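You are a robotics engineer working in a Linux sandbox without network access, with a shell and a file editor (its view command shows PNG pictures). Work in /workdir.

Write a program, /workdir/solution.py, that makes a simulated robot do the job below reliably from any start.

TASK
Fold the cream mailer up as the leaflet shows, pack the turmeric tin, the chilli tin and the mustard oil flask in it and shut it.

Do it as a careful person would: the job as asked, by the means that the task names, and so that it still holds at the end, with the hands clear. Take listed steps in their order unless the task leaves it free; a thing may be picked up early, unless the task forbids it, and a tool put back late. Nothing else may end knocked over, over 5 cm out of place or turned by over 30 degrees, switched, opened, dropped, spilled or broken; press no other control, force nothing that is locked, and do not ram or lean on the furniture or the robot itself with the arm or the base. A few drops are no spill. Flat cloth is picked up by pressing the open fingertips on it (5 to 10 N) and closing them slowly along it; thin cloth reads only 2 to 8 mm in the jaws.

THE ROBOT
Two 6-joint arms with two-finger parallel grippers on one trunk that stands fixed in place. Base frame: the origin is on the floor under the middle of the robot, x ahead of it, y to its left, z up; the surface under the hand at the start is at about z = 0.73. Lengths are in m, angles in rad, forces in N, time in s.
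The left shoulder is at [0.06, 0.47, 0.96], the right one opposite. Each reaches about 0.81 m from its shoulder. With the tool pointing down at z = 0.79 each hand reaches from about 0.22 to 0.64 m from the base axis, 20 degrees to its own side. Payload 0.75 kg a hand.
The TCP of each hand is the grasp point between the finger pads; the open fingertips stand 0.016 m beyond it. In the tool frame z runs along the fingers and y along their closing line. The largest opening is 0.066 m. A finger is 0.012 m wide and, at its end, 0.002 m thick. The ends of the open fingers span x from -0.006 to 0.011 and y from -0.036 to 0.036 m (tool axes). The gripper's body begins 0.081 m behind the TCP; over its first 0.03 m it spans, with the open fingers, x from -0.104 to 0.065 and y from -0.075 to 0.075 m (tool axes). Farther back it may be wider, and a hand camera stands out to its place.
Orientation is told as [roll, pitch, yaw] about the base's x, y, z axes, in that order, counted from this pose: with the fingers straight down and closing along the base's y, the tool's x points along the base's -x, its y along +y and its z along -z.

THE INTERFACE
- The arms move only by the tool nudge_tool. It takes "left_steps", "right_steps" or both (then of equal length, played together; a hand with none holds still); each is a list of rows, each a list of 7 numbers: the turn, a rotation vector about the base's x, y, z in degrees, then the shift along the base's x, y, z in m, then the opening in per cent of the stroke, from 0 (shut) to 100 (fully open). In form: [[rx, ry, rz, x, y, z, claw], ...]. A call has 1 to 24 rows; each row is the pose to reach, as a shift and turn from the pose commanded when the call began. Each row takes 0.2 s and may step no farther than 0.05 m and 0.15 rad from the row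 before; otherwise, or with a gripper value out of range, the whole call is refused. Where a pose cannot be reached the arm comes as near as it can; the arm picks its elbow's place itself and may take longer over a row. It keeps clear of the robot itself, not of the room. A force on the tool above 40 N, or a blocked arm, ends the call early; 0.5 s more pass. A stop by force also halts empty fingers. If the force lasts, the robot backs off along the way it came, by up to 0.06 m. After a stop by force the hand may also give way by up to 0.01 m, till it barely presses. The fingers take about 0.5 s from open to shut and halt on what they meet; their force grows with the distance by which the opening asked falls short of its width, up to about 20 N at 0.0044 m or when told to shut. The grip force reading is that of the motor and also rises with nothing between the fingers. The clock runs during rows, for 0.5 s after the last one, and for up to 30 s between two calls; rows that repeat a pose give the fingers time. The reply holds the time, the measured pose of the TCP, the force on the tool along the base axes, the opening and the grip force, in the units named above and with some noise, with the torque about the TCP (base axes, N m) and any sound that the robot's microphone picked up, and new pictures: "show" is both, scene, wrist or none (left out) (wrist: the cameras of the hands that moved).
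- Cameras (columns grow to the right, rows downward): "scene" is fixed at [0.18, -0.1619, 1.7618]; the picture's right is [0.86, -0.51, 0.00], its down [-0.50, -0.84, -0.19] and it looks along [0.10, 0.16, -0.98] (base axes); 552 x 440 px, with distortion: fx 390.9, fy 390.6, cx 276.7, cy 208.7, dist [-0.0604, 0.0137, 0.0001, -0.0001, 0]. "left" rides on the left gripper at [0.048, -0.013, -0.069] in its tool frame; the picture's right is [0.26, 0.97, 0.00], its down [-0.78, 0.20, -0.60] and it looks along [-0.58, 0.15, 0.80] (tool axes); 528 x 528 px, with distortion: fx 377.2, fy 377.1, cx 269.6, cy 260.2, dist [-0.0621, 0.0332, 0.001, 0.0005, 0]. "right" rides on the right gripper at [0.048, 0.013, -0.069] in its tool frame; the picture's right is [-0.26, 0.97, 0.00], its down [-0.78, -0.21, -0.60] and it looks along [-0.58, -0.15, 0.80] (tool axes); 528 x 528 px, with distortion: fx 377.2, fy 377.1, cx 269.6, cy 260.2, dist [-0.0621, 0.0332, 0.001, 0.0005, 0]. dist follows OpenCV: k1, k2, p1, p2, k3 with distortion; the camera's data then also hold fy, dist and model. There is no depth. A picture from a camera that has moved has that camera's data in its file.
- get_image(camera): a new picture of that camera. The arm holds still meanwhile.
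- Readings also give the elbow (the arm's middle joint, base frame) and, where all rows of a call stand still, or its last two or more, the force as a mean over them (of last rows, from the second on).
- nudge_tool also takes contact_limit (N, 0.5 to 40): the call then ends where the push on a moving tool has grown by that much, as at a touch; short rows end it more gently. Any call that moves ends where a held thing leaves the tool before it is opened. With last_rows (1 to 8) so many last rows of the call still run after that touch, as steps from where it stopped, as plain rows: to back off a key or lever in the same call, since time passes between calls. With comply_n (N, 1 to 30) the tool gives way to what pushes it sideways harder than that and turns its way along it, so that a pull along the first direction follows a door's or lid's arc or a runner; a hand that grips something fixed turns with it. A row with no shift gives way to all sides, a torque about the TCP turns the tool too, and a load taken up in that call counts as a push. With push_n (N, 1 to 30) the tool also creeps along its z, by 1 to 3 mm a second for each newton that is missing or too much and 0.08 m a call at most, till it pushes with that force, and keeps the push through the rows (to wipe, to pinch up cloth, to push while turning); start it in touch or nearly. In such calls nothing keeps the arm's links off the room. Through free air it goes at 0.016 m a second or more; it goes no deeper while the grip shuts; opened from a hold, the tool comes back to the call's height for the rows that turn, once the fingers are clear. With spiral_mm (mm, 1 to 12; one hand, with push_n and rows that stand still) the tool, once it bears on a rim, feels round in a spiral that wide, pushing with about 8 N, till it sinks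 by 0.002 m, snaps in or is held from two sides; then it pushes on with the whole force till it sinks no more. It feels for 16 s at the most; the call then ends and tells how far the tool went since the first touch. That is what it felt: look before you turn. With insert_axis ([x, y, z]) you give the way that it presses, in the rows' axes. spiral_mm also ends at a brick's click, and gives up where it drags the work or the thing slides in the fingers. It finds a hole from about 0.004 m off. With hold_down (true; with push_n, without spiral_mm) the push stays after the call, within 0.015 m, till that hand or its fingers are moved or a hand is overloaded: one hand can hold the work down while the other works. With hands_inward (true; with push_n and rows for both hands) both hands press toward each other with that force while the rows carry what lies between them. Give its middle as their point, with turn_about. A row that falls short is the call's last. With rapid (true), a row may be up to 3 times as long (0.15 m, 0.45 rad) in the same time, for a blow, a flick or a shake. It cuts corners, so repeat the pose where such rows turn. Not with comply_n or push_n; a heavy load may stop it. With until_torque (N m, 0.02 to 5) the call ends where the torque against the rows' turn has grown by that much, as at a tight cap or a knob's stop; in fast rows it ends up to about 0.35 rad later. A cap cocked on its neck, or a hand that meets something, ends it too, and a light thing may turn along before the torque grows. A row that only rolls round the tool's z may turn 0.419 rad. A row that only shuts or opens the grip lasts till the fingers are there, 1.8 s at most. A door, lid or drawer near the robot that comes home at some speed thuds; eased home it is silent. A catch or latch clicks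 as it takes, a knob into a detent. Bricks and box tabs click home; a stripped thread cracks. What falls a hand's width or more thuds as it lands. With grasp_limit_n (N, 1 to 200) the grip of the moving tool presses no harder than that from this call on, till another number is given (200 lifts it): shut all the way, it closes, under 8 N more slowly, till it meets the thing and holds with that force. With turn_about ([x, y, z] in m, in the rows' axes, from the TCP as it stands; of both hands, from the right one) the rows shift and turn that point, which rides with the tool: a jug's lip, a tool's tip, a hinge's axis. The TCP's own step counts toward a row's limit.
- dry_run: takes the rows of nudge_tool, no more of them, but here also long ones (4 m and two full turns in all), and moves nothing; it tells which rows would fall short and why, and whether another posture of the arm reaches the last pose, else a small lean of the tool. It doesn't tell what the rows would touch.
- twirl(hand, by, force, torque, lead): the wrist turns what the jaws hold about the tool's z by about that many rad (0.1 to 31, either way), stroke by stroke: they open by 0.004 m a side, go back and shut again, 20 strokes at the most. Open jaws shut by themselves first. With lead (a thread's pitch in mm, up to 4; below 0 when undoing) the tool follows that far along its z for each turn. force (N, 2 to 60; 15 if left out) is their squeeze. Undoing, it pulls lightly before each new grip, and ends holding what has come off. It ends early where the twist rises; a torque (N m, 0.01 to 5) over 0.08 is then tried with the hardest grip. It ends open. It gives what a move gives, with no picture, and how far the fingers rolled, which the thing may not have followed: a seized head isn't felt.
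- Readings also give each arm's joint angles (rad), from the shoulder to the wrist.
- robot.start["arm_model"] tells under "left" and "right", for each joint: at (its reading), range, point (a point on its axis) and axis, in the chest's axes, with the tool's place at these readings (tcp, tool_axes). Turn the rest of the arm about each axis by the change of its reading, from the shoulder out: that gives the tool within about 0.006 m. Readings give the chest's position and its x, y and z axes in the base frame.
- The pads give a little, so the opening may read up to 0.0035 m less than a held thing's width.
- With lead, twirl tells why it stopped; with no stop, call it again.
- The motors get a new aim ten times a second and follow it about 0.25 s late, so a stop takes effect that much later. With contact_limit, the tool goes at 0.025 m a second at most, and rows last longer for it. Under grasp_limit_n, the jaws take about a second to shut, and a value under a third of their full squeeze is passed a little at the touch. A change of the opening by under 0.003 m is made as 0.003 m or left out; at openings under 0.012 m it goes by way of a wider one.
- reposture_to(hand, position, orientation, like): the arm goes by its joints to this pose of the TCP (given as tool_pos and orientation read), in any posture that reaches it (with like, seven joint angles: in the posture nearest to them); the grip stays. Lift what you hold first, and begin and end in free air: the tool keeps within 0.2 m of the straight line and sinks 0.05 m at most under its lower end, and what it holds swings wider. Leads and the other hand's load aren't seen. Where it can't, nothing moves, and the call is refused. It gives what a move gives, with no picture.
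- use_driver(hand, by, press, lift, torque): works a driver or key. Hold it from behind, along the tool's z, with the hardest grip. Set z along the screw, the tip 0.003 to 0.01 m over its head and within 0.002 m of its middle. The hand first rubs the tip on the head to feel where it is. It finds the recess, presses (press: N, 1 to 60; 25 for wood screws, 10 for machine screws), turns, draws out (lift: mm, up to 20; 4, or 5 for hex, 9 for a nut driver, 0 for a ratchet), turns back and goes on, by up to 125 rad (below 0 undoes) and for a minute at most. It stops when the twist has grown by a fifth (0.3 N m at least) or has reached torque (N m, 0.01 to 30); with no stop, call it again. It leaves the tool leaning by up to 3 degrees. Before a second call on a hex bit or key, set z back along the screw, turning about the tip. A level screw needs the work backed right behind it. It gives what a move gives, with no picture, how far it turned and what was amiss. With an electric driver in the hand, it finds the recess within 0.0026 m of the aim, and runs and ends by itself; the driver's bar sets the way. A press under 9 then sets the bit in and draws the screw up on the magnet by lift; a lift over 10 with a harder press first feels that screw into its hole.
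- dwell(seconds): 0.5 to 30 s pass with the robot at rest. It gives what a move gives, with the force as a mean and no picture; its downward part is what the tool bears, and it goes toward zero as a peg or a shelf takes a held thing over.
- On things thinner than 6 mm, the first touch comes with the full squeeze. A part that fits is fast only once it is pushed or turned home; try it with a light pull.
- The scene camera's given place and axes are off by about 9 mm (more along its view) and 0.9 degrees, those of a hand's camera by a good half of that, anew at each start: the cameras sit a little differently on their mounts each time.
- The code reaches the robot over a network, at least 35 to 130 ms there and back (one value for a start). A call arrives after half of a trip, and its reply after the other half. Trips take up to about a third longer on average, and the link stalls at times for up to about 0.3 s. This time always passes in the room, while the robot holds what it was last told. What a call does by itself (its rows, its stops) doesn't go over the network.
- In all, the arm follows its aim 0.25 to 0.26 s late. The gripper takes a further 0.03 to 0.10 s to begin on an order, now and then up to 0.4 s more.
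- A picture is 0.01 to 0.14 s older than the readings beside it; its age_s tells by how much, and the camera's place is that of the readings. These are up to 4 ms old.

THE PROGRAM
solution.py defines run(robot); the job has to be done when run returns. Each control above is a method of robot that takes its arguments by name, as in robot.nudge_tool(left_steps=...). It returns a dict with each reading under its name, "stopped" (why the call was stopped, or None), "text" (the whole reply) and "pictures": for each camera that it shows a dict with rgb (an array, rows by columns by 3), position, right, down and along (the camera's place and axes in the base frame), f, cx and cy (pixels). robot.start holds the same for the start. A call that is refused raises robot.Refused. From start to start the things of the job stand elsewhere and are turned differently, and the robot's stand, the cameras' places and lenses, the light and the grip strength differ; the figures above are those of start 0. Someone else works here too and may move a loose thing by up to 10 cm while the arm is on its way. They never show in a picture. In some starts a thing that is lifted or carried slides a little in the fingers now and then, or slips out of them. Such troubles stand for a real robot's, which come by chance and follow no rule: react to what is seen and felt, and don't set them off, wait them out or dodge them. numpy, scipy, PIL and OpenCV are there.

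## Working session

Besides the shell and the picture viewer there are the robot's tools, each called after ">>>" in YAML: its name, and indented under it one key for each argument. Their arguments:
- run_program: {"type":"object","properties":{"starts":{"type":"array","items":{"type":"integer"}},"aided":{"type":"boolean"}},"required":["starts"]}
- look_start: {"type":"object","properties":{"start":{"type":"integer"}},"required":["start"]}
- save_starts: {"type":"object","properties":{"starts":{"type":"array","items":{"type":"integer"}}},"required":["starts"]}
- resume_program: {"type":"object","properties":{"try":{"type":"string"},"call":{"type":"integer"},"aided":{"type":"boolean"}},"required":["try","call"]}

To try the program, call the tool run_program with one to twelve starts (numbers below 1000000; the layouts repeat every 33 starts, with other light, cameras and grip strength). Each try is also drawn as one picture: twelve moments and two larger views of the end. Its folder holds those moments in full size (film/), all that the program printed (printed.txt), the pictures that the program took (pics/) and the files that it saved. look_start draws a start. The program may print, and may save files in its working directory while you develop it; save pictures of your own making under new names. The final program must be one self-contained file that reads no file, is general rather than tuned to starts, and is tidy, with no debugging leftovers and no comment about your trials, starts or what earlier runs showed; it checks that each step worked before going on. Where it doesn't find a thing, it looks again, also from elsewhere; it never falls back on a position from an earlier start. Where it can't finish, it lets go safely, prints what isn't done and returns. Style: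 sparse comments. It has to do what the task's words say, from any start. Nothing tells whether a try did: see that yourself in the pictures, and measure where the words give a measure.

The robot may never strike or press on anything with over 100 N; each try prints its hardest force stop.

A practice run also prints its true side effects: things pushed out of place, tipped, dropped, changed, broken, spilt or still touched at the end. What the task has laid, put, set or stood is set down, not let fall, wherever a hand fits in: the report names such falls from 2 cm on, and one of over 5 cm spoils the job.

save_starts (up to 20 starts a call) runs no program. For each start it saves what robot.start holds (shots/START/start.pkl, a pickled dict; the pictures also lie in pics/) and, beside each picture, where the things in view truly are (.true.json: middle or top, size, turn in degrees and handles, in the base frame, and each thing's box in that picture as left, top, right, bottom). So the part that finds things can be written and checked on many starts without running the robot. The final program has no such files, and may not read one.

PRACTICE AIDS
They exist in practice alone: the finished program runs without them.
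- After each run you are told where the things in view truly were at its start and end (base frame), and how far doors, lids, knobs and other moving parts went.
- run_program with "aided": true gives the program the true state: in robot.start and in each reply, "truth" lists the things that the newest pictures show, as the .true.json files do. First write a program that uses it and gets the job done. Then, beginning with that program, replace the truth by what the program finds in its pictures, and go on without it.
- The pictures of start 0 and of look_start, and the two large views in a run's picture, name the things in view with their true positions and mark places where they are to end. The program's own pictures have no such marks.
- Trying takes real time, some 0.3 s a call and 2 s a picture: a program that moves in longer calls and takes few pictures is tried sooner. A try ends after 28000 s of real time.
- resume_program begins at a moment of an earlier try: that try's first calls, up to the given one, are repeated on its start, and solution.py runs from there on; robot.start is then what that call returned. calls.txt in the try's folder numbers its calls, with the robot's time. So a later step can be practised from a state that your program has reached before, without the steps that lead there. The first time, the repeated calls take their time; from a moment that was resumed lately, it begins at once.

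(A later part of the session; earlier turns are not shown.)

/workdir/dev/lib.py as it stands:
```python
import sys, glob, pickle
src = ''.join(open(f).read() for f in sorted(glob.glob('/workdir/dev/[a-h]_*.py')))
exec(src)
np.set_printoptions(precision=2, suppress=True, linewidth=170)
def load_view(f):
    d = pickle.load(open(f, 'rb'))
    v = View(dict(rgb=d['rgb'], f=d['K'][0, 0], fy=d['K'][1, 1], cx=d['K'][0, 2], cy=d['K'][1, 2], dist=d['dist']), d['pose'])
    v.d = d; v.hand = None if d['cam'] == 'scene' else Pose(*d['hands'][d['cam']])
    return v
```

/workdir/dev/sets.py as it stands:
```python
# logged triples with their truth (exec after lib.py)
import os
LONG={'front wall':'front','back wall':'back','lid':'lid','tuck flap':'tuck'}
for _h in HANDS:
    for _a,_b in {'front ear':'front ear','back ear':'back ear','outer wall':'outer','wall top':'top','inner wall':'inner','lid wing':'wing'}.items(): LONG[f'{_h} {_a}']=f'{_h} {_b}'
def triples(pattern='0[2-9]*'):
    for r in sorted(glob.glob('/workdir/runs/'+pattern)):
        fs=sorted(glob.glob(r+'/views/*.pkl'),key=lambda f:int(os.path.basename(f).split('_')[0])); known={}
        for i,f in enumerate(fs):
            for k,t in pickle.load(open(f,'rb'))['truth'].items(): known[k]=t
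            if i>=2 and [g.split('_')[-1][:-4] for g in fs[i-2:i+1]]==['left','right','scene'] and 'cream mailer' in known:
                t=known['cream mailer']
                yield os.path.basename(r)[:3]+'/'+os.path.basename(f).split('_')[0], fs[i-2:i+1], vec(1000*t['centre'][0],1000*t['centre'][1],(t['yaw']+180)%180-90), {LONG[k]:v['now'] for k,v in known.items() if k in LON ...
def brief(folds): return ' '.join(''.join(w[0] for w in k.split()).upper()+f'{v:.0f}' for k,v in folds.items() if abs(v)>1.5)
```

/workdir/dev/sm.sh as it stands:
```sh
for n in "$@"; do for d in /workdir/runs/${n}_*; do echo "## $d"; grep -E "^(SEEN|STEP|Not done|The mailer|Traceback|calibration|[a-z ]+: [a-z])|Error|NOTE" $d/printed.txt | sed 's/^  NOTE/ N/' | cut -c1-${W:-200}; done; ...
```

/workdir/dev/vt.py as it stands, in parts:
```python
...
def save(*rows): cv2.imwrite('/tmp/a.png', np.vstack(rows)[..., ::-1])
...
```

>>> run_program:
  starts: [14,5,28,10]
  aided: true

```text
start 14: the program ran to its end; ended at 512 s after 240 calls; force stops 0; side effects: none; picture: runs/055_start14/film.png
truly, at the start (base frame, m): cream mailer middle [0.398, -0.12, 0.743], turned -90.0 degrees; turmeric tin middle [0.417, 0.192, 0.755], turned 101.0 degrees; cream mailer inside top [0.402, -0.12, 0.744], turned -90.0 degrees; chilli tin middle [0.571, 0.042, 0.755], turned -20.0 degrees; mustard oil flask middle [0.432, -0.386, 0.752], turned 90.0 degrees; cream mailer left inner wall middle [0.398, 0.053, 0.743], turned to -0.0 degrees (shut 90.0, open 0.0); cream mailer left wall top middle [0.398, 0.025, 0.743], turned to -0.0 degrees (shut 90.0, open 0.0); cream mailer left front ear middle [0.323, -0.01, 0.743], turned to -0.0 degrees (shut 90.0, open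 0.0); cream mailer left outer wall middle [0.398, -0.003, 0.743], turned to 0.0 degrees (shut 90.0, open 0.0); cream mailer left back ear middle [0.473, -0.01, 0.743], turned to 0.0 degrees (shut 90.0, open 0.0); cream mailer front wall middle [0.321, -0.12, 0.743], turned to 0.0 degrees (shut 90.0, open 0.0); cream mailer right front ear middle [0.323, -0.23, 0.743], turned to -0.0 degrees (shut 90.0, open 0.0); cream mailer right outer wall middle [0.398, -0.237, 0.743], turned to 0.0 degrees (shut 90.0, open 0.0); cream mailer left lid wing middle [0.552, -0.018, 0.743], turned to 0.0 degrees (shut 90.0, open 0.0); cream mailer right wall top middle [0.398, -0.265, 0.743], turned to -0.0 degrees (shut 90.0, open 0.0); cream mailer back wall middle [0.475, -0.12, 0.743], turned to -0.0 degrees (shut 90.0, open 0.0)
truly, at the end (base frame, m): cream mailer middle [0.317, -0.104, 0.743], turned -95.0 degrees; turmeric tin middle [0.417, 0.192, 0.755], turned 101.0 degrees; cream mailer inside top [0.321, -0.104, 0.744], turned -95.0 degrees; chilli tin middle [0.571, 0.042, 0.755], turned -20.0 degrees; mustard oil flask middle [0.432, -0.386, 0.752], turned 90.0 degrees; cream mailer left lid wing middle [0.379, -0.007, 0.846], turned to 1.2 degrees (shut 90.0, open 0.0); cream mailer right lid wing middle [0.363, -0.21, 0.846], turned to 1.1 degrees (shut 90.0, open 0.0); cream mailer right wall top middle [0.31, -0.192, 0.795], turned to 86.5 degrees (shut 90.0, open 0.0); cream mailer left wall top middle [0.324, -0.015, 0.796], turned to 74.2 degrees (shut 90.0, open 0.0); cream mailer tuck flap middle [0.374, -0.109, 0.918], turned to 0.0 degrees (shut 90.0, open 0.0); cream mailer right outer wall middle [0.31, -0.195, 0.769], turned to 89.5 degrees (shut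 90.0, open 0.0); cream mailer left outer wall middle [0.324, -0.013, 0.769], turned to 89.5 degrees (shut 90.0, open 0.0); cream mailer right inner wall middle [0.31, -0.19, 0.77], turned to 92.7 degrees (shut 90.0, open 0.0); cream mailer right front ear middle [0.28, -0.19, 0.768], turned to 89.4 degrees (shut 90.0, open 0.0); cream mailer left inner wall middle [0.324, -0.019, 0.771], turned to 103.3 degrees (shut 90.0, open 0.0); cream mailer left front ear middle [0.294, -0.013, 0.768], turned to 89.4 degrees (shut 90.0, open 0.0)
truly, parts that move: cream mailer left inner wall turns from 90 (shut) to 0 (open) degrees: -0 at the start, -0.8 to 108 on the way, 103.3 at the end; cream mailer left wall top turns from 90 (shut) to 0 (open) degrees: -0 at the start, -1.3 to 103.2 on the way, 74.2 at the end; cream mailer left front ear turns from 90 (shut) to 0 (open) degrees: -0 at the start, -22.7 to 161 on the way, 89.4 at the end; cream mailer left outer wall turns from 90 (shut) to 0 (open) degrees: 0 at the start, -1.4 to 90.5 on the way, 89.5 at the end; cream mailer left back ear turns from 90 (shut) to 0 (open) degrees: 0 at the start, -7.3 to 165.6 on the way, 89.4 at the end; cream mailer front wall turns from 90 (shut) to 0 (open) degrees: 0 at the start, 0 to 147.2 on the way, 87.4 at the end; cream mailer right front ear turns from 90 (shut) to 0 (open) degrees: -0 at the start, -22.7 to 161.7 on the way, 89.4 at the end; cream mailer right outer wall turns from 90 (shut) to 0 (open) degrees: 0 at the start, 0 to 90.8 on the way, 89.5 at the end
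reach, approached as far as the arm can: row 14 (row 14: the arm would meet the robot's body; short by 0.018 m and 0.0 rad)"]
hold_front t474 L [1,170,198] g64 F[1,-1,-1] R [-77,22,64] g64 F[0,-2,2] [214]
move the mailer back: a move ended early: right hand out of reach, approached as far as the arm can: row 14 (row 14: the arm would meet the robot's body; short by 0.018 m and 0.0 rad)
withdraw t476 L [1,170,198] g64 F[1,0,-3] R [-77,19,65] g64 F[0,-3,0] [215]
withdraw t478 L [3,170,233] g64 F[0,-1,-4] R [-77,20,170] g64 F[1,0,-2] [216]
rest t481 L [2,171,209] g64 F[0,1,2] R [-1,168,195] g64 F[3,1,-1] [217]
SEEN[222] t483 302,-106,-4.7 (317,-104,-5,tilt0) FW102 BW77 L11 LFE91/89 LBE84 LOW84/90 LWT101/74 LIW74/103 RWT90/86 t:87,304 c:253,166 m:149,-272
STEP move the mailer back
  NOTE 223 nudge_tool ["right hand out of reach, approached as far as the arm can: row 14 (row 14: the arm would meet the robot's body; short by 0.016 m and 0.0 rad)"]
hold_front t488 L [-1,170,197] g64 F[-2,2,2] R [-77,21,62] g64 F[-1,-3,1] [223]
move the mailer back: a move ended early: right hand out of reach, approached as far as the arm can: row 14 (row 14: the arm would meet the robot's body; short by 0.016 m and 0.0 rad)
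withdraw t490 L [-1,170,197] g64 F[-2,1,1] R [-77,19,62] g64 F[-2,-3,-1] [224]
withdraw t493 L [-2,170,218] g64 F[1,-1,-3] R [-78,20,169] g64 F[0,1,-3] [225]
rest t496 L [-1,169,193] g64 F[-1,0,2] R [0,168,195] g64 F[4,2,-2] [226]
SEEN[231] t497 302,-106,-4.7 (317,-104,-5,tilt0) FW103 BW76 L11 LFE91/89 LBE83 LOW85/90 LWT102/74 LIW74/103 RWT90/86 t:87,304 c:253,166 m:149,-272
STEP move the mailer back
  NOTE 232 nudge_tool ["right hand out of reach, approached as far as the arm can: row 14 (row 14: the arm would meet the robot's body; short by 0.017 m and 0.0 rad)"]
hold_front t503 L [0,171,195] g64 F[2,-2,-1] R [-77,20,63] g64 F[-1,-3,1] [232]
move the mailer back: a move ended early: right hand out of reach, approached as far as the arm can: row 14 (row 14: the arm would meet the robot's body; short by 0.017 m and 0.0 rad)
withdraw t504 L [-1,172,195] g64 F[1,-1,-3] R [-77,20,64] g64 F[-1,-3,0] [233]
withdraw t507 L [1,173,229] g64 F[1,-1,-3] R [-77,20,169] g64 F[0,1,-4] [234]
rest t510 L [1,171,206] g64 F[0,0,1] R [-1,169,195] g64 F[3,1,-1] [235]
SEEN[240] t511 302,-106,-4.7 (317,-104,-5,tilt0) FW102 BW77 L11 LFE91/89 LBE82 LOW84/90 LWT102/74 LIW74/103 RWT90/86 t:86,304 c:253,166 m:149,-272
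STEP move the mailer back
Not done: could not move the mailer back.

start 5: the program ran to its end; ended at 727 s after 317 calls; force stops 0; side effects: none; picture: runs/055_start5/film.png
truly, at the start (base frame, m): cream mailer middle [0.348, -0.12, 0.743], turned -90.0 degrees; turmeric tin middle [0.362, 0.224, 0.755], turned 162.0 degrees; cream mailer inside top [0.352, -0.12, 0.744], turned -90.0 degrees; chilli tin middle [0.478, 0.059, 0.755], turned 13.0 degrees; mustard oil flask middle [0.427, -0.501, 0.752], turned 145.0 degrees; cream mailer left inner wall middle [0.348, 0.053, 0.743], turned to -0.0 degrees (shut 90.0, open 0.0); cream mailer left wall top middle [0.348, 0.025, 0.743], turned to -0.0 degrees (shut 90.0, open 0.0); cream mailer right inner wall middle [0.348, -0.293, 0.743], turned to -0.0 degrees (shut 90.0, open 0.0); cream mailer left outer wall middle [0.348, -0.003, 0.743], turned to 0.0 degrees (shut 90.0, open 0.0); cream mailer right back ear middle [0.423, -0.23, 0.743], turned to 0.0 degrees (shut 90.0, open 0.0); cream mailer right wall top middle [0.348, -0.265, 0.743], turned to -0.0 degrees (shut 90.0, open 0.0); cream mailer left back ear middle [0.423, -0.01, 0.743], turned to 0.0 degrees (shut 90.0, open 0.0); cream mailer left front ear middle [0.273, -0.01, 0.743], turned to -0.0 degrees (shut 90.0, open 0.0); cream mailer right lid wing middle [0.502, -0.222, 0.743], turned to 0.0 degrees (shut 90.0, open 0.0); cream mailer right outer wall middle [0.348, -0.237, 0.743], turned to 0.0 degrees (shut 90.0, open 0.0); cream mailer left lid wing middle [0.502, -0.018, 0.743], turned to 0.0 degrees (shut 90.0, open 0.0)
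truly, at the end (base frame, m): cream mailer middle [0.336, -0.018, 0.743], turned -91.0 degrees; turmeric tin middle [0.334, 0.032, 0.757], turned 155.0 degrees; cream mailer inside top [0.34, -0.018, 0.744], turned -91.0 degrees; chilli tin middle [0.331, -0.066, 0.757], turned -142.0 degrees; mustard oil flask middle [0.427, -0.501, 0.752], turned 145.0 degrees; cream mailer left lid wing middle [0.389, 0.083, 0.846], turned to 1.2 degrees (shut 90.0, open 0.0); cream mailer right lid wing middle [0.387, -0.12, 0.846], turned to 1.2 degrees (shut 90.0, open 0.0); cream mailer right wall top middle [0.335, -0.107, 0.795], turned to 87.6 degrees (shut 90.0, open 0.0); cream mailer left wall top middle [0.337, 0.071, 0.795], turned to 88.5 degrees (shut 90.0, open 0.0); cream mailer tuck flap middle [0.389, -0.019, 0.918], turned to 0.0 degrees (shut 90.0, open 0.0); cream mailer right outer wall middle [0.335, -0.109, 0.769], turned to 89.5 degrees (shut 90.0, open 0.0); cream mailer left outer wall middle [0.337, 0.073, 0.769], turned to 89.5 degrees (shut 90.0, open 0.0); cream mailer right inner wall middle [0.335, -0.104, 0.77], turned to 91.6 degrees (shut 90.0, open 0.0); cream mailer left inner wall middle [0.337, 0.068, 0.77], turned to 90.7 degrees (shut 90.0, open 0.0); cream mailer right front ear middle [0.306, -0.107, 0.767], turned to 89.4 degrees (shut 90.0, open 0.0); cream mailer left front ear middle [0.308, 0.071, 0.767], turned to 89.4 degrees (shut 90.0, open 0.0)
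truly, parts that move: cream mailer left inner wall turns from 90 (shut) to 0 (open) degrees: -0 at the start, -0.3 to 105.5 on the way, 90.7 at the end; cream mailer left wall top turns from 90 (shut) to 0 (open) degrees: -0 at the start, -1.3 to 102.9 on the way, 88.5 at the end; cream mailer right inner wall turns from 90 (shut) to 0 (open) degrees: -0 at the start, -0 to 106.9 on the way, 91.6 at the end; cream mailer left outer wall turns from 90 (shut) to 0 (open) degrees: 0 at the start, -1.4 to 90.5 on the way, 89.5 at the end; cream mailer right back ear turns from 90 (shut) to 0 (open) degrees: 0 at the start, -1 to 167.2 on the way, 89.4 at the end; cream mailer right wall top turns from 90 (shut) to 0 (open) degrees: -0 at the start, -0 to 91.9 on the way, 87.6 at the end; cream mailer left back ear turns from 90 (shut) to 0 (open) degrees: 0 at the start, -8.5 to 170.8 on the way, 89.4 at the end; cream mailer left front ear turns from 90 (shut) to 0 (open) degrees: -0 at the start, -24 to 164.2 on the way, 89.4 at the end
,0,1] R [-15,225,90] g66 F[-2,-1,2] [266]
withdraw t608 L [-1,170,224] g64 F[-1,0,-2] R [-17,225,200] g66 F[-1,2,-3] [267]
rest t618 L [-1,171,196] g64 F[0,1,1] R [0,171,197] g66 F[4,1,-1] [269]
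SEEN[272] t618 335,-22,-0.9 (336,-18,-1,tilt0) FW89 BW90 t:-3,49 c:-4,-50 m:96,-481
STEP pack the mustard oil flask
take t633 L [-2,171,195] g64 F[0,0,2] R [94,480,91] g66 F[-3,0,1] [275]
take t634 L [-2,171,195] g64 F[-2,0,1] R [95,481,91] g66 F[-3,1,-1] [276]
take t635 L [-2,171,194] g64 F[0,2,1] R [95,482,46] g66 F[1,0,2] [278]
take t640 L [-1,171,194] g64 F[-1,0,1] R [-14,226,91] g66 F[-2,-2,0] [280]
pack the mustard oil flask: the mustard oil flask is not where it was
withdraw t642 L [-1,171,194] g64 F[0,0,0] R [-15,225,91] g66 F[-3,-2,0] [281]
withdraw t645 L [-1,169,223] g64 F[-1,-1,-3] R [-15,225,199] g66 F[0,-1,-2] [282]
rest t654 L [0,171,197] g64 F[-1,1,1] R [1,170,197] g66 F[3,0,-2] [284]
SEEN[287] t654 335,-23,-0.9 (336,-18,-1,tilt0) FW89 BW90 t:-3,49 c:-4,-50/-3,-44 m:96,-481
STEP pack the mustard oil flask
take t669 L [0,172,195] g64 F[0,0,1] R [95,480,89] g66 F[-3,0,0] [290]
take t670 L [0,172,195] g64 F[-1,1,1] R [96,481,90] g66 F[-4,1,0] [291]
take t671 L [0,172,195] g64 F[-1,1,1] R [95,482,46] g66 F[0,-1,2] [293]
take t677 L [0,172,194] g64 F[-1,1,0] R [-14,225,90] g66 F[-3,-2,0] [295]
pack the mustard oil flask: the mustard oil flask is not where it was
withdraw t678 L [0,172,194] g64 F[0,-1,1] R [-14,225,90] g66 F[-2,-2,1] [296]
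withdraw t681 L [-1,170,223] g64 F[0,-1,-3] R [-16,224,200] g66 F[0,1,-1] [297]
rest t691 L [0,171,195] g64 F[0,0,1] R [0,171,197] g66 F[4,1,-1] [299]
SEEN[302] t691 335,-22,-1.0 (336,-18,-1,tilt0) FW89 BW90 t:-3,49 c:-4,-50/-3,-44 m:96,-481
STEP pack the mustard oil flask
take t705 L [-1,171,193] g64 F[0,0,1] R [94,481,91] g66 F[-3,0,0] [305]
take t706 L [-1,171,193] g64 F[-1,0,1] R [94,482,91] g66 F[-2,0,0] [306]
take t708 L [-1,171,193] g64 F[0,0,0] R [95,482,45] g66 F[1,0,2] [308]
take t713 L [-1,171,193] g64 F[0,0,0] R [-16,226,90] g66 F[-3,-3,0] [310]
pack the mustard oil flask: the mustard oil flask is not where it was
withdraw t714 L [-1,171,193] g64 F[-1,0,0] R [-16,226,90] g66 F[-1,-3,0] [311]
withdraw t717 L [-1,170,223] g64 F[0,0,-4] R [-16,225,198] g66 F[1,1,-3] [312]
rest t727 L [-1,171,197] g64 F[0,0,1] R [0,170,197] g66 F[4,0,-2] [314]
SEEN[317] t727 335,-22,-0.9 (336,-18,-1,tilt0) FW89 BW90 t:-3,49 c:-4,-50/-3,-44 m:96,-481
STEP pack the mustard oil flask
Not done: could not pack the mustard oil flask.

start 28: the program ran to its end; ended at 224 s after 114 calls; force stops 0; side effects: none; picture: runs/055_start28/film.png
truly, at the start (base frame, m): cream mailer middle [0.348, -0.07, 0.743], turned -90.0 degrees; turmeric tin middle [0.299, 0.2, 0.755], turned 178.0 degrees; cream mailer inside top [0.352, -0.07, 0.744], turned -90.0 degrees; chilli tin middle [0.465, 0.185, 0.755], turned -154.0 degrees; mustard oil flask middle [0.32, -0.296, 0.752], turned 10.0 degrees; cream mailer right wall top middle [0.348, -0.215, 0.743], turned to -0.0 degrees (shut 90.0, open 0.0); cream mailer right back ear middle [0.423, -0.18, 0.743], turned to 0.0 degrees (shut 90.0, open 0.0); cream mailer right inner wall middle [0.348, -0.243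, 0.743], turned to -0.0 degrees (shut 90.0, open 0.0); cream mailer right outer wall middle [0.348, -0.187, 0.743], turned to 0.0 degrees (shut 90.0, open 0.0); cream mailer right lid wing middle [0.502, -0.172, 0.743], turned to 0.0 degrees (shut 90.0, open 0.0); cream mailer right front ear middle [0.273, -0.18, 0.743], turned to -0.0 degrees (shut 90.0, open 0.0); cream mailer back wall middle [0.425, -0.07, 0.743], turned to -0.0 degrees (shut 90.0, open 0.0); blue styling board middle [0.413, -0.07, 0.736], turned -90.0 degrees; cream mailer lid middle [0.501, -0.07, 0.743], turned to -0.0 degrees (shut 90.0, open 0.0); cream mailer left front ear middle [0.273, 0.04, 0.743], turned to -0.0 degrees (shut 90.0, open 0.0); cream mailer front wall middle [0.271, -0.07, 0.743], turned to 0.0 degrees (shut 90.0, open 0.0)
truly, at the end (base frame, m): cream mailer middle [0.348, -0.07, 0.743], turned -90.0 degrees; turmeric tin middle [0.299, 0.2, 0.755], turned 178.0 degrees; cream mailer inside top [0.352, -0.07, 0.744], turned -90.0 degrees; chilli tin middle [0.465, 0.185, 0.755], turned -154.0 degrees; mustard oil flask middle [0.32, -0.296, 0.752], turned 10.0 degrees; cream mailer left inner wall middle [0.348, 0.103, 0.743], turned to -0.0 degrees (shut 90.0, open 0.0); cream mailer right inner wall middle [0.348, -0.243, 0.743], turned to -0.0 degrees (shut 90.0, open 0.0); cream mailer left wall top middle [0.348, 0.075, 0.743], turned to -0.0 degrees (shut 90.0, open 0.0); cream mailer right wall top middle [0.348, -0.215, 0.743], turned to -0.0 degrees (shut 90.0, open 0.0); cream mailer left outer wall middle [0.348, 0.047, 0.743], turned to 0.0 degrees (shut 90.0, open 0.0); cream mailer right outer wall middle [0.348, -0.187, 0.743], turned to 0.0 degrees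 (shut 90.0, open 0.0); cream mailer left front ear middle [0.273, 0.04, 0.743], turned to -0.0 degrees (shut 90.0, open 0.0); cream mailer left back ear middle [0.423, 0.04, 0.743], turned to 0.0 degrees (shut 90.0, open 0.0); cream mailer right front ear middle [0.273, -0.18, 0.743], turned to -0.0 degrees (shut 90.0, open 0.0); cream mailer right back ear middle [0.423, -0.18, 0.743], turned to 0.0 degrees (shut 90.0, open 0.0); cream mailer right lid wing middle [0.502, -0.172, 0.743], turned to 0.0 degrees (shut 90.0, open 0.0)
truly, parts that move: cream mailer right wall top turns from 90 (shut) to 0 (open) degrees: -0 at the start, -0 to -0 on the way, -0 at the end; cream mailer right back ear turns from 90 (shut) to 0 (open) degrees: 0 at the start, 0 to 0 on the way, 0 at the end; cream mailer right inner wall turns from 90 (shut) to 0 (open) degrees: -0 at the start, -0 to -0 on the way, -0 at the end; cream mailer right outer wall turns from 90 (shut) to 0 (open) degrees: 0 at the start, 0 to 0 on the way, 0 at the end; cream mailer right lid wing turns from 90 (shut) to 0 (open) degrees: 0 at the start, 0 to 0 on the way, 0 at the end; cream mailer right front ear turns from 90 (shut) to 0 (open) degrees: -0 at the start, -0 to -0 on the way, -0 at the end; cream mailer back wall turns from 90 (shut) to 0 (open) degrees: -0 at the start, -0 to -0 on the way, -0 at the end; cream mailer lid turns from 90 (shut) to 0 (open) degrees: -0 at the start, -0 to -0 on the way, -0 at the end
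2,171,193] g66 F[-1,1,1] R [-15,224,90] g66 F[-3,-1,0] [66]
withdraw t121 L [-1,170,222] g66 F[0,0,-3] R [-17,224,198] g66 F[1,0,-2] [67]
rest t131 L [-2,170,197] g66 F[0,1,1] R [0,171,197] g66 F[4,0,-2] [69]
SEEN[72] t131 350,-69,-0.2 (348,-70,0,tilt0) t:-51,271 c:117,255 m:-27,-225
STEP set the mustard oil flask aside
take t143 L [-2,170,195] g66 F[0,1,1] R [-25,225,90] g66 F[3,2,-1] [74]
take t144 L [-2,170,195] g66 F[-1,-1,1] R [-25,225,91] g66 F[2,3,-2] [75]
take t146 L [-2,170,195] g66 F[0,0,1] R [-25,225,45] g66 F[1,1,2] [77]
take t147 L [-2,170,195] g66 F[0,0,2] R [-16,223,90] g66 F[-2,-2,0] [79]
set the mustard oil flask aside: the mustard oil flask is not where it was
withdraw t149 L [-2,170,195] g66 F[-1,0,1] R [-16,223,90] g66 F[-3,-2,0] [80]
withdraw t152 L [0,170,223] g66 F[0,-1,-3] R [-16,224,199] g66 F[1,0,-3] [81]
rest t162 L [-1,170,196] g66 F[-1,0,3] R [1,171,196] g66 F[3,1,-2] [83]
SEEN[86] t162 350,-69,-0.2 (348,-70,0,tilt0) t:-50,271 c:117,255 m:-27,-225
STEP set the mustard oil flask aside
take t174 L [-1,170,194] g66 F[0,0,1] R [-26,225,90] g66 F[3,3,-2] [88]
take t175 L [-1,170,194] g66 F[-1,1,1] R [-26,225,90] g66 F[3,3,-2] [89]
take t177 L [-1,170,194] g66 F[0,0,1] R [-26,226,46] g66 F[0,1,2] [91]
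take t178 L [-1,170,194] g66 F[-1,0,0] R [-15,226,90] g66 F[-2,-3,0] [93]
set the mustard oil flask aside: the mustard oil flask is not where it was
withdraw t180 L [-1,170,194] g66 F[0,0,0] R [-15,225,91] g66 F[-2,-2,0] [94]
withdraw t183 L [-1,170,223] g66 F[0,0,-3] R [-16,224,197] g66 F[0,0,-3] [95]
rest t193 L [0,171,196] g66 F[-1,2,1] R [0,169,196] g66 F[4,0,-2] [97]
SEEN[100] t193 350,-69,-0.2 (348,-70,0,tilt0) t:-50,271 c:118,255 m:-27,-225
STEP set the mustard oil flask aside
take t205 L [-1,171,194] g66 F[0,0,2] R [-26,224,91] g66 F[3,3,-2] [102]
take t206 L [-1,171,194] g66 F[0,0,0] R [-27,224,90] g66 F[2,2,-2] [103]
take t208 L [-1,171,194] g66 F[-1,0,1] R [-26,225,46] g66 F[2,0,1] [105]
take t209 L [-1,171,194] g66 F[-1,0,1] R [-15,224,89] g66 F[-3,-2,1] [107]
set the mustard oil flask aside: the mustard oil flask is not where it was
withdraw t211 L [-1,171,194] g66 F[-1,1,1] R [-15,224,88] g66 F[-3,-3,1] [108]
withdraw t214 L [-1,169,223] g66 F[1,-1,-3] R [-17,224,200] g66 F[0,0,-3] [109]
rest t224 L [-2,170,196] g66 F[0,1,1] R [1,170,197] g66 F[4,0,-1] [111]
SEEN[114] t224 350,-69,-0.2 (348,-70,0,tilt0) t:-50,271 c:118,255 m:-27,-225
STEP set the mustard oil flask aside
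Not done: could not set the mustard oil flask aside.

start 10: the program ran to its end; ended at 280 s after 151 calls; force stops 0; side effects: none; picture: runs/055_start10/film.png
truly, at the start (base frame, m): cream mailer middle [0.348, -0.02, 0.743], turned -90.0 degrees; turmeric tin middle [0.292, 0.27, 0.755], turned 110.0 degrees; cream mailer inside top [0.352, -0.02, 0.744], turned -90.0 degrees; chilli tin middle [0.451, 0.197, 0.755], turned -177.0 degrees; mustard oil flask middle [0.439, -0.2, 0.752], turned 11.0 degrees; cream mailer right outer wall middle [0.348, -0.137, 0.743], turned to 0.0 degrees (shut 90.0, open 0.0); cream mailer right wall top middle [0.348, -0.165, 0.743], turned to -0.0 degrees (shut 90.0, open 0.0); cream mailer right front ear middle [0.273, -0.13, 0.743], turned to -0.0 degrees (shut 90.0, open 0.0); cream mailer right inner wall middle [0.348, -0.193, 0.743], turned to -0.0 degrees (shut 90.0, open 0.0); cream mailer right back ear middle [0.423, -0.13, 0.743], turned to 0.0 degrees (shut 90.0, open 0.0); cream mailer front wall middle [0.271, -0.02, 0.743], turned to 0.0 degrees (shut 90.0, open 0.0); cream mailer left inner wall middle [0.348, 0.153, 0.743], turned to -0.0 degrees (shut 90.0, open 0.0); cream mailer back wall middle [0.425, -0.02, 0.743], turned to -0.0 degrees (shut 90.0, open 0.0); cream mailer left wall top middle [0.348, 0.125, 0.743], turned to -0.0 degrees (shut 90.0, open 0.0); blue styling board middle [0.413, -0.02, 0.736], turned -90.0 degrees; cream mailer left outer wall middle [0.348, 0.097, 0.743], turned to 0.0 degrees (shut 90.0, open 0.0)
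truly, at the end (base frame, m): cream mailer middle [0.348, -0.02, 0.743], turned -90.0 degrees; turmeric tin middle [0.292, 0.27, 0.755], turned 110.0 degrees; cream mailer inside top [0.352, -0.02, 0.744], turned -90.0 degrees; chilli tin middle [0.451, 0.197, 0.755], turned -177.0 degrees; mustard oil flask middle [0.439, -0.2, 0.752], turned 11.0 degrees; cream mailer right inner wall middle [0.348, -0.193, 0.743], turned to -0.0 degrees (shut 90.0, open 0.0); cream mailer left inner wall middle [0.348, 0.153, 0.743], turned to -0.0 degrees (shut 90.0, open 0.0); cream mailer right wall top middle [0.348, -0.165, 0.743], turned to -0.0 degrees (shut 90.0, open 0.0); cream mailer left wall top middle [0.348, 0.125, 0.743], turned to -0.0 degrees (shut 90.0, open 0.0); cream mailer right outer wall middle [0.348, -0.137, 0.743], turned to 0.0 degrees (shut 90.0, open 0.0); cream mailer left outer wall middle [0.348, 0.097, 0.743], turned to 0.0 degrees (shut 90.0, open 0.0); cream mailer right front ear middle [0.273, -0.13, 0.743], turned to -0.0 degrees (shut 90.0, open 0.0); cream mailer left back ear middle [0.423, 0.09, 0.743], turned to 0.0 degrees (shut 90.0, open 0.0); cream mailer left front ear middle [0.273, 0.09, 0.743], turned to -0.0 degrees (shut 90.0, open 0.0); cream mailer right back ear middle [0.423, -0.13, 0.743], turned to 0.0 degrees (shut 90.0, open 0.0); cream mailer left lid wing middle [0.502, 0.082, 0.743], turned to 0.0 degrees (shut 90.0, open 0.0)
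truly, parts that move: cream mailer right outer wall turns from 90 (shut) to 0 (open) degrees: 0 at the start, 0 to 0 on the way, 0 at the end; cream mailer right wall top turns from 90 (shut) to 0 (open) degrees: -0 at the start, -0 to -0 on the way, -0 at the end; cream mailer right front ear turns from 90 (shut) to 0 (open) degrees: -0 at the start, -0 to -0 on the way, -0 at the end; cream mailer right inner wall turns from 90 (shut) to 0 (open) degrees: -0 at the start, -0 to -0 on the way, -0 at the end; cream mailer right back ear turns from 90 (shut) to 0 (open) degrees: 0 at the start, 0 to 0 on the way, 0 at the end; cream mailer front wall turns from 90 (shut) to 0 (open) degrees: 0 at the start, 0 to 0 on the way, 0 at the end; cream mailer left inner wall turns from 90 (shut) to 0 (open) degrees: -0 at the start, -0 to -0 on the way, -0 at the end; cream mailer back wall turns from 90 (shut) to 0 (open) degrees: -0 at the start, -0 to -0 on the way, -0 at the end
71,194] g66 F[0,0,0] [97]
take t176 L [-16,223,91] g66 F[4,-4,-2] R [-1,171,194] g66 F[0,0,0] [99]
set the chilli tin aside: the chilli tin is not where it was
withdraw t178 L [-16,223,91] g66 F[4,-2,-1] R [-1,171,194] g66 F[0,0,1] [100]
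withdraw t180 L [-16,224,197] g66 F[0,0,-3] R [-1,170,223] g66 F[-1,0,-4] [101]
rest t190 L [1,171,196] g66 F[4,-1,-1] R [-1,170,196] g66 F[0,0,1] [103]
SEEN[106] t190 346,-21,0.0 (348,-20,0,tilt0) t:-56,292 c:-/105,218 m:91,-180
STEP find the chilli tin
search t197 L [-153,282,96] g66 F[0,-4,-1] R [-1,171,195] g66 F[0,0,1] [107]
search t199 L [-27,315,94] g66 F[-3,2,1] R [-1,171,194] g66 F[0,1,1] [110]
rest t205 L [1,171,197] g66 F[0,-1,2] R [-1,171,194] g66 F[0,0,0] [113]
SEEN[116] t205 346,-21,0.0 (348,-20,0,tilt0) t:-57,291 c:103,217 m:91,-180
STEP set the chilli tin aside
take t217 L [103,217,89] g66 F[-4,3,0] R [-1,171,194] g66 F[-1,0,1] [118]
take t218 L [104,217,89] g66 F[-4,4,1] R [-1,171,194] g66 F[0,0,0] [119]
take t220 L [106,217,46] g66 F[0,-1,2] R [-1,171,194] g66 F[0,0,0] [121]
take t222 L [-14,224,90] g66 F[3,-4,-1] R [-1,170,193] g66 F[-1,0,1] [123]
set the chilli tin aside: the chilli tin is not where it was
withdraw t224 L [-14,224,90] g66 F[3,-4,-1] R [-1,170,193] g66 F[0,0,0] [124]
withdraw t227 L [-16,226,198] g66 F[0,1,-4] R [-2,171,222] g66 F[-1,0,-3] [125]
rest t236 L [2,170,197] g66 F[4,-1,-2] R [0,171,196] g66 F[0,0,2] [127]
SEEN[130] t236 346,-21,-0.0 (348,-20,0,tilt0) t:-56,292 c:-/105,218 m:91,-180
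STEP find the chilli tin
search t243 L [-153,281,95] g66 F[0,-4,-1] R [-1,172,195] g66 F[0,0,1] [131]
rest t248 L [1,170,196] g66 F[4,-2,-2] R [-1,171,195] g66 F[-1,-1,1] [134]
SEEN[137] t248 346,-21,-0.0 (348,-20,0,tilt0) t:-56,292 c:102,217 m:91,-180
STEP set the chilli tin aside
take t261 L [101,217,91] g66 F[-4,4,0] R [-1,171,194] g66 F[-1,0,1] [139]
take t262 L [102,217,91] g66 F[-4,3,0] R [-1,171,194] g66 F[-1,0,0] [140]
take t263 L [104,216,48] g66 F[1,-2,2] R [-1,171,194] g66 F[-1,-1,1] [142]
take t266 L [-13,223,88] g66 F[3,-4,-1] R [-1,171,194] g66 F[0,0,1] [144]
set the chilli tin aside: the chilli tin is not where it was
withdraw t267 L [-14,224,88] g66 F[3,-3,-1] R [-1,171,194] g66 F[0,0,1] [145]
withdraw t270 L [-15,225,197] g66 F[0,0,-4] R [-1,170,222] g66 F[-1,0,-3] [146]
rest t279 L [1,170,196] g66 F[4,-1,-1] R [0,171,195] g66 F[0,1,1] [148]
SEEN[151] t279 346,-21,0.0 (348,-20,0,tilt0) t:-55,292 c:-/105,218 m:91,-180
STEP find the chilli tin
Not done: could not find the chilli tin.
```

```bash
cd /workdir; W=170 sh dev/sm.sh 055 | grep -v "^ N" | awk '/^##/{n=0} {n++; if(n<34) print}'; ls runs/055_start28/views | head -30; cat dev/vt.py
```

```text
## /workdir/runs/055_start10
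calibration [346.05 -20.47   0.01] [1.  1.5 1.3 0.9 1.8 1.5 0.9 1.  0.9 0.9 0.8 1.9 1.2 1.2]
SEEN[37] t54 346,-21,0.0 (348,-20,0,tilt0) t:-56,292 c:-/105,218 m:91,-180
STEP find the chilli tin
SEEN[44] t67 346,-21,-0.0 (348,-20,0,tilt0) t:-57,291 c:103,217 m:91,-180
STEP set the chilli tin aside
set the chilli tin aside: the chilli tin is not where it was
SEEN[58] t98 346,-21,0.0 (348,-20,0,tilt0) t:-56,291 c:-/105,218 m:91,-180
STEP find the chilli tin
SEEN[68] t113 346,-21,0.0 (348,-20,0,tilt0) t:-56,292 c:104,217 m:91,-180
STEP set the chilli tin aside
set the chilli tin aside: the chilli tin is not where it was
SEEN[82] t144 346,-21,-0.0 (348,-20,0,tilt0) t:-56,292 c:-/105,218 m:91,-180
STEP find the chilli tin
SEEN[92] t159 346,-21,0.0 (348,-20,0,tilt0) t:-56,292 c:103,217 m:91,-180
STEP set the chilli tin aside
set the chilli tin aside: the chilli tin is not where it was
SEEN[106] t190 346,-21,0.0 (348,-20,0,tilt0) t:-56,292 c:-/105,218 m:91,-180
STEP find the chilli tin
SEEN[116] t205 346,-21,0.0 (348,-20,0,tilt0) t:-57,291 c:103,217 m:91,-180
STEP set the chilli tin aside
set the chilli tin aside: the chilli tin is not where it was
SEEN[130] t236 346,-21,-0.0 (348,-20,0,tilt0) t:-56,292 c:-/105,218 m:91,-180
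STEP find the chilli tin
SEEN[137] t248 346,-21,-0.0 (348,-20,0,tilt0) t:-56,292 c:102,217 m:91,-180
STEP set the chilli tin aside
set the chilli tin aside: the chilli tin is not where it was
SEEN[151] t279 346,-21,0.0 (348,-20,0,tilt0) t:-55,292 c:-/105,218 m:91,-180
STEP find the chilli tin
Not done: could not find the chilli tin.
## /workdir/runs/055_start14
calibration [ 393.31 -122.53    0.01] [1.7 1.5 1.  1.2 1.8 1.6 1.5 0.8 0.8 1.1 0.7 1.4 1.4 1.3]
SEEN[37] t53 393,-123,0.0 (398,-120,0,tilt0) t:20,312 c:174,162 m:35,-267
STEP fold the front wall
SEEN[52] t86 391,-120,0.2 (396,-118,0,tilt0) FW87/87 LFE-3/-8 RFE-3/-8 t:22,310 c:176,159 m:35,-269
STEP fold the back wall
SEEN[71] t137 329,-116,0.3 (334,-113,0,tilt0) FW86 BW83 LFE-3/-8 RFE-3/-8 t:85,305 c:239,154 m:96,-270
STEP fold the right ears
SEEN[86] t180 329,-114,0.4 (333,-112,0,tilt0) FW85 BW84 LFE-2/-8 RFE90/91 RBE97/98 t:86,303 c:239,152 m:96,-272
STEP fold the left ears
SEEN[101] t218 329,-115,-0.1 (333,-112,0,tilt0) FW83 BW84 LFE90/90 LBE94/94 RFE90/91 RBE97/97 t:84,305 c:238,155 m:99,-271
STEP raise the left side
SEEN[121] t261 328,-116,-0.2 (333,-113,0,tilt0) FW82 BW84 LFE90/90 LBE93/94 LOW5 LWT5/7 LIW-1/2 RFE90/91 RBE97/97 t:83,306 c:238,156 m:100,-270
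STEP raise the left side
SEEN[137] t302 328,-116,-0.5 (332,-113,0,tilt0) FW82 BW84 LFE90/90 LBE93/94 LOW36/31 LWT3/32 LIW26/5 RFE90/91 RBE97/97 t:83,306 c:238,158 m:101,-269
STEP raise the right side
SEEN[157] t350 327,-114,-0.5 (332,-112,0,tilt0) FW82 BW84 LFE90/90 LBE93/94 LOW35/30 LWT3/32 LIW27/5 RFE90 RBE97 ROW28/28 RWT40/37 RIW2/6 t:83,304 c:239,156 m:102,-271
STEP roll the right side
SEEN[177] t397 317,-112,0.0 (330,-110,0,tilt0) FW98 BW80 L6 LFE91/90 LBE90/94 LOW35/30 LWT3/32 LIW26/5 t:96,302 c:250,152 m:110,-273
STEP roll the left side
roll the left side: a move ended early: left hand out of reach, approached as far as the arm can: row 4 (row 4: the arm would meet the robot's body; short by 0.01 m and 0
SEEN[195] t438 301,-106,-4.7 (317,-104,-5,tilt0) FW99 BW80 L6 LFE91/89 LBE88/89 LOW85/90 LWT100/74 LIW75/103 RWT90/86 t:87,304 c:253,167 m:148,-268
STEP move the mailer back
move the mailer back: a move ended early: right hand out of reach, approached as far as the arm can: row 14 (row 14: the arm would meet the robot's body; short by 0.016 m
SEEN[204] t455 302,-106,-4.6 (317,-104,-5,tilt0) FW101 BW79 L7 LFE91/89 LBE87 LOW85/90 LWT101/74 LIW75/103 RWT90/86 t:87,304 c:253,166 m:149,-272
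STEP move the mailer back
move the mailer back: a move ended early: right hand out of reach, approached as far as the arm can: row 14 (row 14: the arm would meet the robot's body; short by 0.019 m
SEEN[213] t469 302,-106,-4.7 (317,-104,-5,tilt0) FW101 BW77 L10 LFE91/89 LBE86 LOW85/90 LWT101/74 LIW75/103 RWT90/86 t:87,304 c:253,166 m:149,-272
STEP move the mailer back
move the mailer back: a move ended early: right hand out of reach, approached as far as the arm can: row 14 (row 14: the arm would meet the robot's body; short by 0.018 m
SEEN[222] t483 302,-106,-4.7 (317,-104,-5,tilt0) FW102 BW77 L11 LFE91/89 LBE84 LOW84/90 LWT101/74 LIW74/103 RWT90/86 t:87,304 c:253,166 m:149,-272
STEP move the mailer back
move the mailer back: a move ended early: right hand out of reach, approached as far as the arm can: row 14 (row 14: the arm would meet the robot's body; short by 0.016 m
## /workdir/runs/055_start28
calibration [349.57 -69.06  -0.22] [1.  0.6 2.  0.8 2.  1.6 0.7 0.5 0.9 0.8 0.4 1.5 0.5 0.6]
SEEN[37] t56 350,-69,-0.2 (348,-70,0,tilt0) t:-50,271 c:-/115,255 m:-27,-225
STEP find the chilli tin
SEEN[44] t69 350,-69,-0.2 (348,-70,0,tilt0) t:-51,271 c:116,255 m:-27,-225
STEP set the mustard oil flask aside
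set the mustard oil flask aside: the mustard oil flask is not where it was
SEEN[58] t100 350,-69,-0.2 (348,-70,0,tilt0) t:-50,271 c:117,255 m:-27,-225
STEP set the mustard oil flask aside
set the mustard oil flask aside: the mustard oil flask is not where it was
SEEN[72] t131 350,-69,-0.2 (348,-70,0,tilt0) t:-51,271 c:117,255 m:-27,-225
STEP set the mustard oil flask aside
set the mustard oil flask aside: the mustard oil flask is not where it was
SEEN[86] t162 350,-69,-0.2 (348,-70,0,tilt0) t:-50,271 c:117,255 m:-27,-225
STEP set the mustard oil flask aside
set the mustard oil flask aside: the mustard oil flask is not where it was
SEEN[100] t193 350,-69,-0.2 (348,-70,0,tilt0) t:-50,271 c:118,255 m:-27,-225
STEP set the mustard oil flask aside
set the mustard oil flask aside: the mustard oil flask is not where it was
SEEN[114] t224 350,-69,-0.2 (348,-70,0,tilt0) t:-50,271 c:118,255 m:-27,-225
STEP set the mustard oil flask aside
Not done: could not set the mustard oil flask aside.
## /workdir/runs/055_start5
calibration [ 346.64 -123.97   -0.35] [1.5 0.4 1.  1.7 1.9 0.7 1.6 0.8 1.1 0.7 1.  1.3 1.2 0.7]
SEEN[37] t57 347,-124,-0.3 (348,-120,0,tilt0) t:14,344 c:-/130,184 m:78,-381/83,-377
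STEP find the chilli tin
SEEN[55] t80 347,-124,-0.3 (348,-120,0,tilt0) t:12,343 c:121,180/130,184 m:78,-381/82,-377
STEP fold the front wall
SEEN[70] t114 345,-121,-0.2 (346,-117,0,tilt0) FW87/88 LFE-3/-10 RFE-3/-10 t:15,341 c:123,177/132,180 m:79,-384/83,-380
STEP fold the back wall
SEEN[89] t166 332,-120,-1.0 (333,-116,-1,tilt0) FW87 BW84 LFE-3/-10 RFE-3/-10 t:23,339 c:134,178/143,181 m:98,-384/102,-380
STEP fold the right ears
SEEN[104] t205 332,-119,-0.5 (333,-115,0,tilt0) FW84 BW84 LFE-3/-10 RFE91/92 RBE95/96 t:26,339 c:135,176/144,179 m:95,-386/99,-381
STEP fold the left ears
SEEN[119] t245 331,-120,-1.2 (332,-116,-1,tilt0) FW83 BW85 LFE92/92 LBE95/95 RFE91/92 RBE95/96 t:23,340 c:134,178/143,182 m:100,-384
STEP raise the left side
SEEN[139] t290 330,-121,-1.3 (332,-116,-1,tilt0) FW83 BW84 LFE92/92 LBE95/95 LOW31/27 LWT19/34 LIW14/6 RFE91/92 RBE95/95 t:23,341 c:134,179/144,183 m:102,-383
STEP raise the right side
SEEN[159] t338 330,-119,-1.3 (331,-115,-1,tilt0) FW83 BW84 LFE92/92 LBE95/95 LOW31/27 LWT19/34 LIW15/6 RFE91 RBE95 ROW33/28 RWT21/35 RIW9/4 t:23,339 c:135,178/144,181 m:1
STEP roll the right side
SEEN[177] t385 328,-116,-0.3 (329,-112,0,tilt0) FW87 BW88 LFE91/92 LBE95/95 LOW30/26 LWT19/34 LIW15/6 t:31,335 c:140,172/149,176 m:98,-389
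STEP roll the left side
SEEN[196] t430 324,-118,-2.0 (325,-114,-2,tilt0) FW88 BW90 t:24,338 c:138,179/147,182 m:113,-384
STEP move the tray
SEEN[205] t450 335,-22,-0.9 (336,-18,-1,tilt0) FW89 BW90 t:24,242 c:142,79 m:96,-481
STEP pack the turmeric tin
SEEN[222] t490 335,-22,-0.9 (336,-18,-1,tilt0) FW89 BW90 t:-3,49 c:142,79 m:96,-481
STEP pack the chilli tin
SEEN[242] t545 335,-22,-0.9 (336,-18,-1,tilt0) FW89 BW90 t:-3,49 c:-4,-50 m:96,-481
STEP pack the mustard oil flask
pack the mustard oil flask: the mustard oil flask is not where it was
SEEN[257] t582 335,-23,-0.9 (336,-18,-1,tilt0) FW89 BW90 t:-3,49 c:-4,-50/-3,-44 m:96,-481
STEP pack the mustard oil flask
pack the mustard oil flask: the mustard oil flask is not where it was
SEEN[272] t618 335,-22,-0.9 (336,-18,-1,tilt0) FW89 BW90 t:-3,49 c:-4,-50 m:96,-481
003_scene.pkl
005_left.pkl
007_left.pkl
009_left.pkl
011_left.pkl
013_left.pkl
015_left.pkl
017_left.pkl
020_right.pkl
022_right.pkl
024_right.pkl
026_right.pkl
028_right.pkl
030_right.pkl
032_right.pkl
035_left.pkl
036_right.pkl
037_scene.pkl
039_scene.pkl
040_left.pkl
042_left.pkl
043_right.pkl
044_scene.pkl
048_right.pkl
050_right.pkl
056_left.pkl
057_right.pkl
058_scene.pkl
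062_right.pkl
064_right.pkl
# helpers to replay a survey offline (exec after lib.py, sets.py)
import time
def ck(run, n):
    _, ex, _ = pickle.load(open(glob.glob(f'/workdir/runs/{run}*/ck_{n}.pkl')[0], 'rb')); b = Box(ex['place']); b.folds.update(ex['folds']); b.locked = set(ex['locked']); return b
def views(run, n):
    d = glob.glob(f'/workdir/runs/{run}*/views')[0]
    return [load_view(f'{d}/{n - 2 + i:03d}_{c}.pkl') for i, c in enumerate(('left', 'right', 'scene'))]
def overlay(V, box, dots=True):
    ims = []
    for v in V:
        s = Sight(v, BD); sc = 1.5 if v.hand else 3.5
        im = cv2.resize(v.rgb, None, fx=sc, fy=sc, interpolation=cv2.INTER_CUBIC); k, uv, step, way = s.trace(Shape(box))
        for p in uv if dots else (): cv2.circle(im, tuple(np.round(((p + .5) * sc - .5) * 16).astype(int)), 18, (255, 0, 0), -1, cv2.LINE_AA, 4)
        c = (v.project(box.point(20, 0, 40)) * sc).astype(int); x = int(np.clip(c[0] - 260, 0, im.shape[1] - 520)); y = int(np.clip(c[1] - 260, 0, im.shape[0] - 520))
        ims.append(im[y:y + 520, x:x + 520])
    return np.hstack(ims)
def save(*rows): cv2.imwrite('/tmp/a.png', np.vstack(rows)[..., ::-1])
def board_of(run):
    d = glob.glob(f'/workdir/runs/{run}*')[0]; st = pickle.load(open(d + '/ck_37.pkl', 'rb'))
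    v = load_view(d + '/views/003_scene.pkl'); v.pose = st[0]['scene_pose']; return find_board(v, st[1]['place'])
```

```bash
cd /workdir; cat dev/lib.py dev/sets.py | head -60; cat dev/reg.py; cat > /tmp/i1.py <<'E'
exec(open('/workdir/dev/lib.py').read()); exec(open('/workdir/dev/sets.py').read()); exec(open('/workdir/dev/vt.py').read())
fs=['055_start28/views/048_right','055_start28/views/050_right','055_start10/views/048_left','055_start10/views/050_left','055_start5/views/246_right','055_start5/views/248_right']
ims=[]
for f in fs:
    g=glob.glob('/workdir/runs/'+f+'.pkl')
    if not g: print('missing',f); continue
    v=load_view(g[0]); ims.append(v.rgb)
while len(ims)<6: ims.append(ims[0]*0)
save(np.hstack(ims[0::2]),np.hstack(ims[1::2]))
E
python3 /tmp/i1.py; ls runs/055_start10/views | sed -n 18,32p; ls runs/055_start5/views | grep -E "^24"
```

```text
import sys, glob, pickle
src = ''.join(open(f).read() for f in sorted(glob.glob('/workdir/dev/[a-h]_*.py')))
exec(src)
np.set_printoptions(precision=2, suppress=True, linewidth=170)
def load_view(f):
    d = pickle.load(open(f, 'rb'))
    v = View(dict(rgb=d['rgb'], f=d['K'][0, 0], fy=d['K'][1, 1], cx=d['K'][0, 2], cy=d['K'][1, 2], dist=d['dist']), d['pose'])
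    v.d = d; v.hand = None if d['cam'] == 'scene' else Pose(*d['hands'][d['cam']])
    return v
# logged triples with their truth (exec after lib.py)
import os
LONG={'front wall':'front','back wall':'back','lid':'lid','tuck flap':'tuck'}
for _h in HANDS:
    for _a,_b in {'front ear':'front ear','back ear':'back ear','outer wall':'outer','wall top':'top','inner wall':'inner','lid wing':'wing'}.items(): LONG[f'{_h} {_a}']=f'{_h} {_b}'
def triples(pattern='0[2-9]*'):
    for r in sorted(glob.glob('/workdir/runs/'+pattern)):
        fs=sorted(glob.glob(r+'/views/*.pkl'),key=lambda f:int(os.path.basename(f).split('_')[0])); known={}
        for i,f in enumerate(fs):
            for k,t in pickle.load(open(f,'rb'))['truth'].items(): known[k]=t
            if i>=2 and [g.split('_')[-1][:-4] for g in fs[i-2:i+1]]==['left','right','scene'] and 'cream mailer' in known:
                t=known['cream mailer']
                yield os.path.basename(r)[:3]+'/'+os.path.basename(f).split('_')[0], fs[i-2:i+1], vec(1000*t['centre'][0],1000*t['centre'][1],(t['yaw']+180)%180-90), {LONG[k]:v['now'] for k,v in known.items() if k in LONG and 'now' in v}
def brief(folds): return ' '.join(''.join(w[0] for w in k.split()).upper()+f'{v:.0f}' for k,v in folds.items() if abs(v)>1.5)
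# replay the surveys of full runs: python3 dev/reg.py RUN...
for f in ('lib','sets','vt'): exec(open(f'/workdir/dev/{f}.py').read())
def hoped_of(name):
    h = 'left' if 'left' in name else 'right'
    for key, v in {'front wall': {'front': 87}, 'back wall': {'back': 85}, 'ears': {f'{h} front ear': 90, f'{h} back ear': 90}, 'raise': {f'{h} outer': 27, f'{h} top': 38},
                   'roll': {f'{h} {p}': 90 for p in ('outer', 'top', 'inner')}, 'tuck': {'tuck': 76}, 'wing': {f'{h} wing': 93}, 'shut': {'lid': 90}}.items():
        if key in name: return v
    return {}
def surveys(run):
    last, step = None, ''
    for l in open(glob.glob(f'/workdir/runs/{run}*/printed.txt')[0]):
        if l.startswith('STEP'): step = l[5:].strip()
        if l.startswith('SEEN'):
            n = int(l[5:l.index(']')])
            if last: yield last, n, step
            last = n
if __name__ == '__main__':
  for run in sys.argv[1:]:
    BD = board_of(run)
    for last, n, step in surveys(run):
        if not glob.glob(f'/workdir/runs/{run}*/ck_{n}.pkl'): continue
        V = views(run, n); b = ck(run, last); old = ck(run, n); t = time.time()
        if np.linalg.norm(old.place - b.place) > 20: b.place = old.place + [4, -4, 1]
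        share = fit_box(V, BD, b, hoped_of(step)); T = {}
        for v in V: T.update({LONG[k]: x['now'] for k, x in v.d['truth'].items() if k in LONG and 'now' in x})
        tot = lambda f, k: f.get(k, np.nan) + (f.get(k[:-3] + 'inner', np.nan) if k.endswith('top') else 0)
        print(run[:3], n, step[:18], f'{time.time() - t:.1f}s {share:.2f}', (b.place - old.place).round(1), 'TRUTH', brief({k: tot(b.folds, k) - tot(T, k) for k in T if not k.endswith('inner') and abs(tot(b.folds, k) - tot(T, k)) > 3}),
              'OLD', brief({k: tot(b.folds, k) - tot(old.folds, k) for k in b.folds if not k.endswith('inner') and abs(tot(b.folds, k) - tot(old.folds, k)) > 3}))
missing 055_start5/views/246_right
missing 055_start5/views/248_right
037_scene.pkl
039_scene.pkl
040_left.pkl
042_left.pkl
043_right.pkl
044_scene.pkl
048_left.pkl
050_left.pkl
056_left.pkl
057_right.pkl
058_scene.pkl
060_scene.pkl
061_left.pkl
063_scene.pkl
064_left.pkl
240_left.pkl
241_right.pkl
242_scene.pkl
247_right.pkl
249_right.pkl
```

```bash
cd /workdir; sed -i "s#055_start5/views/246_right','055_start5/views/248_right#055_start5/views/247_right','055_start5/views/249_right#" /tmp/i1.py; python3 /tmp/i1.py
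```

```text
(no output)
```

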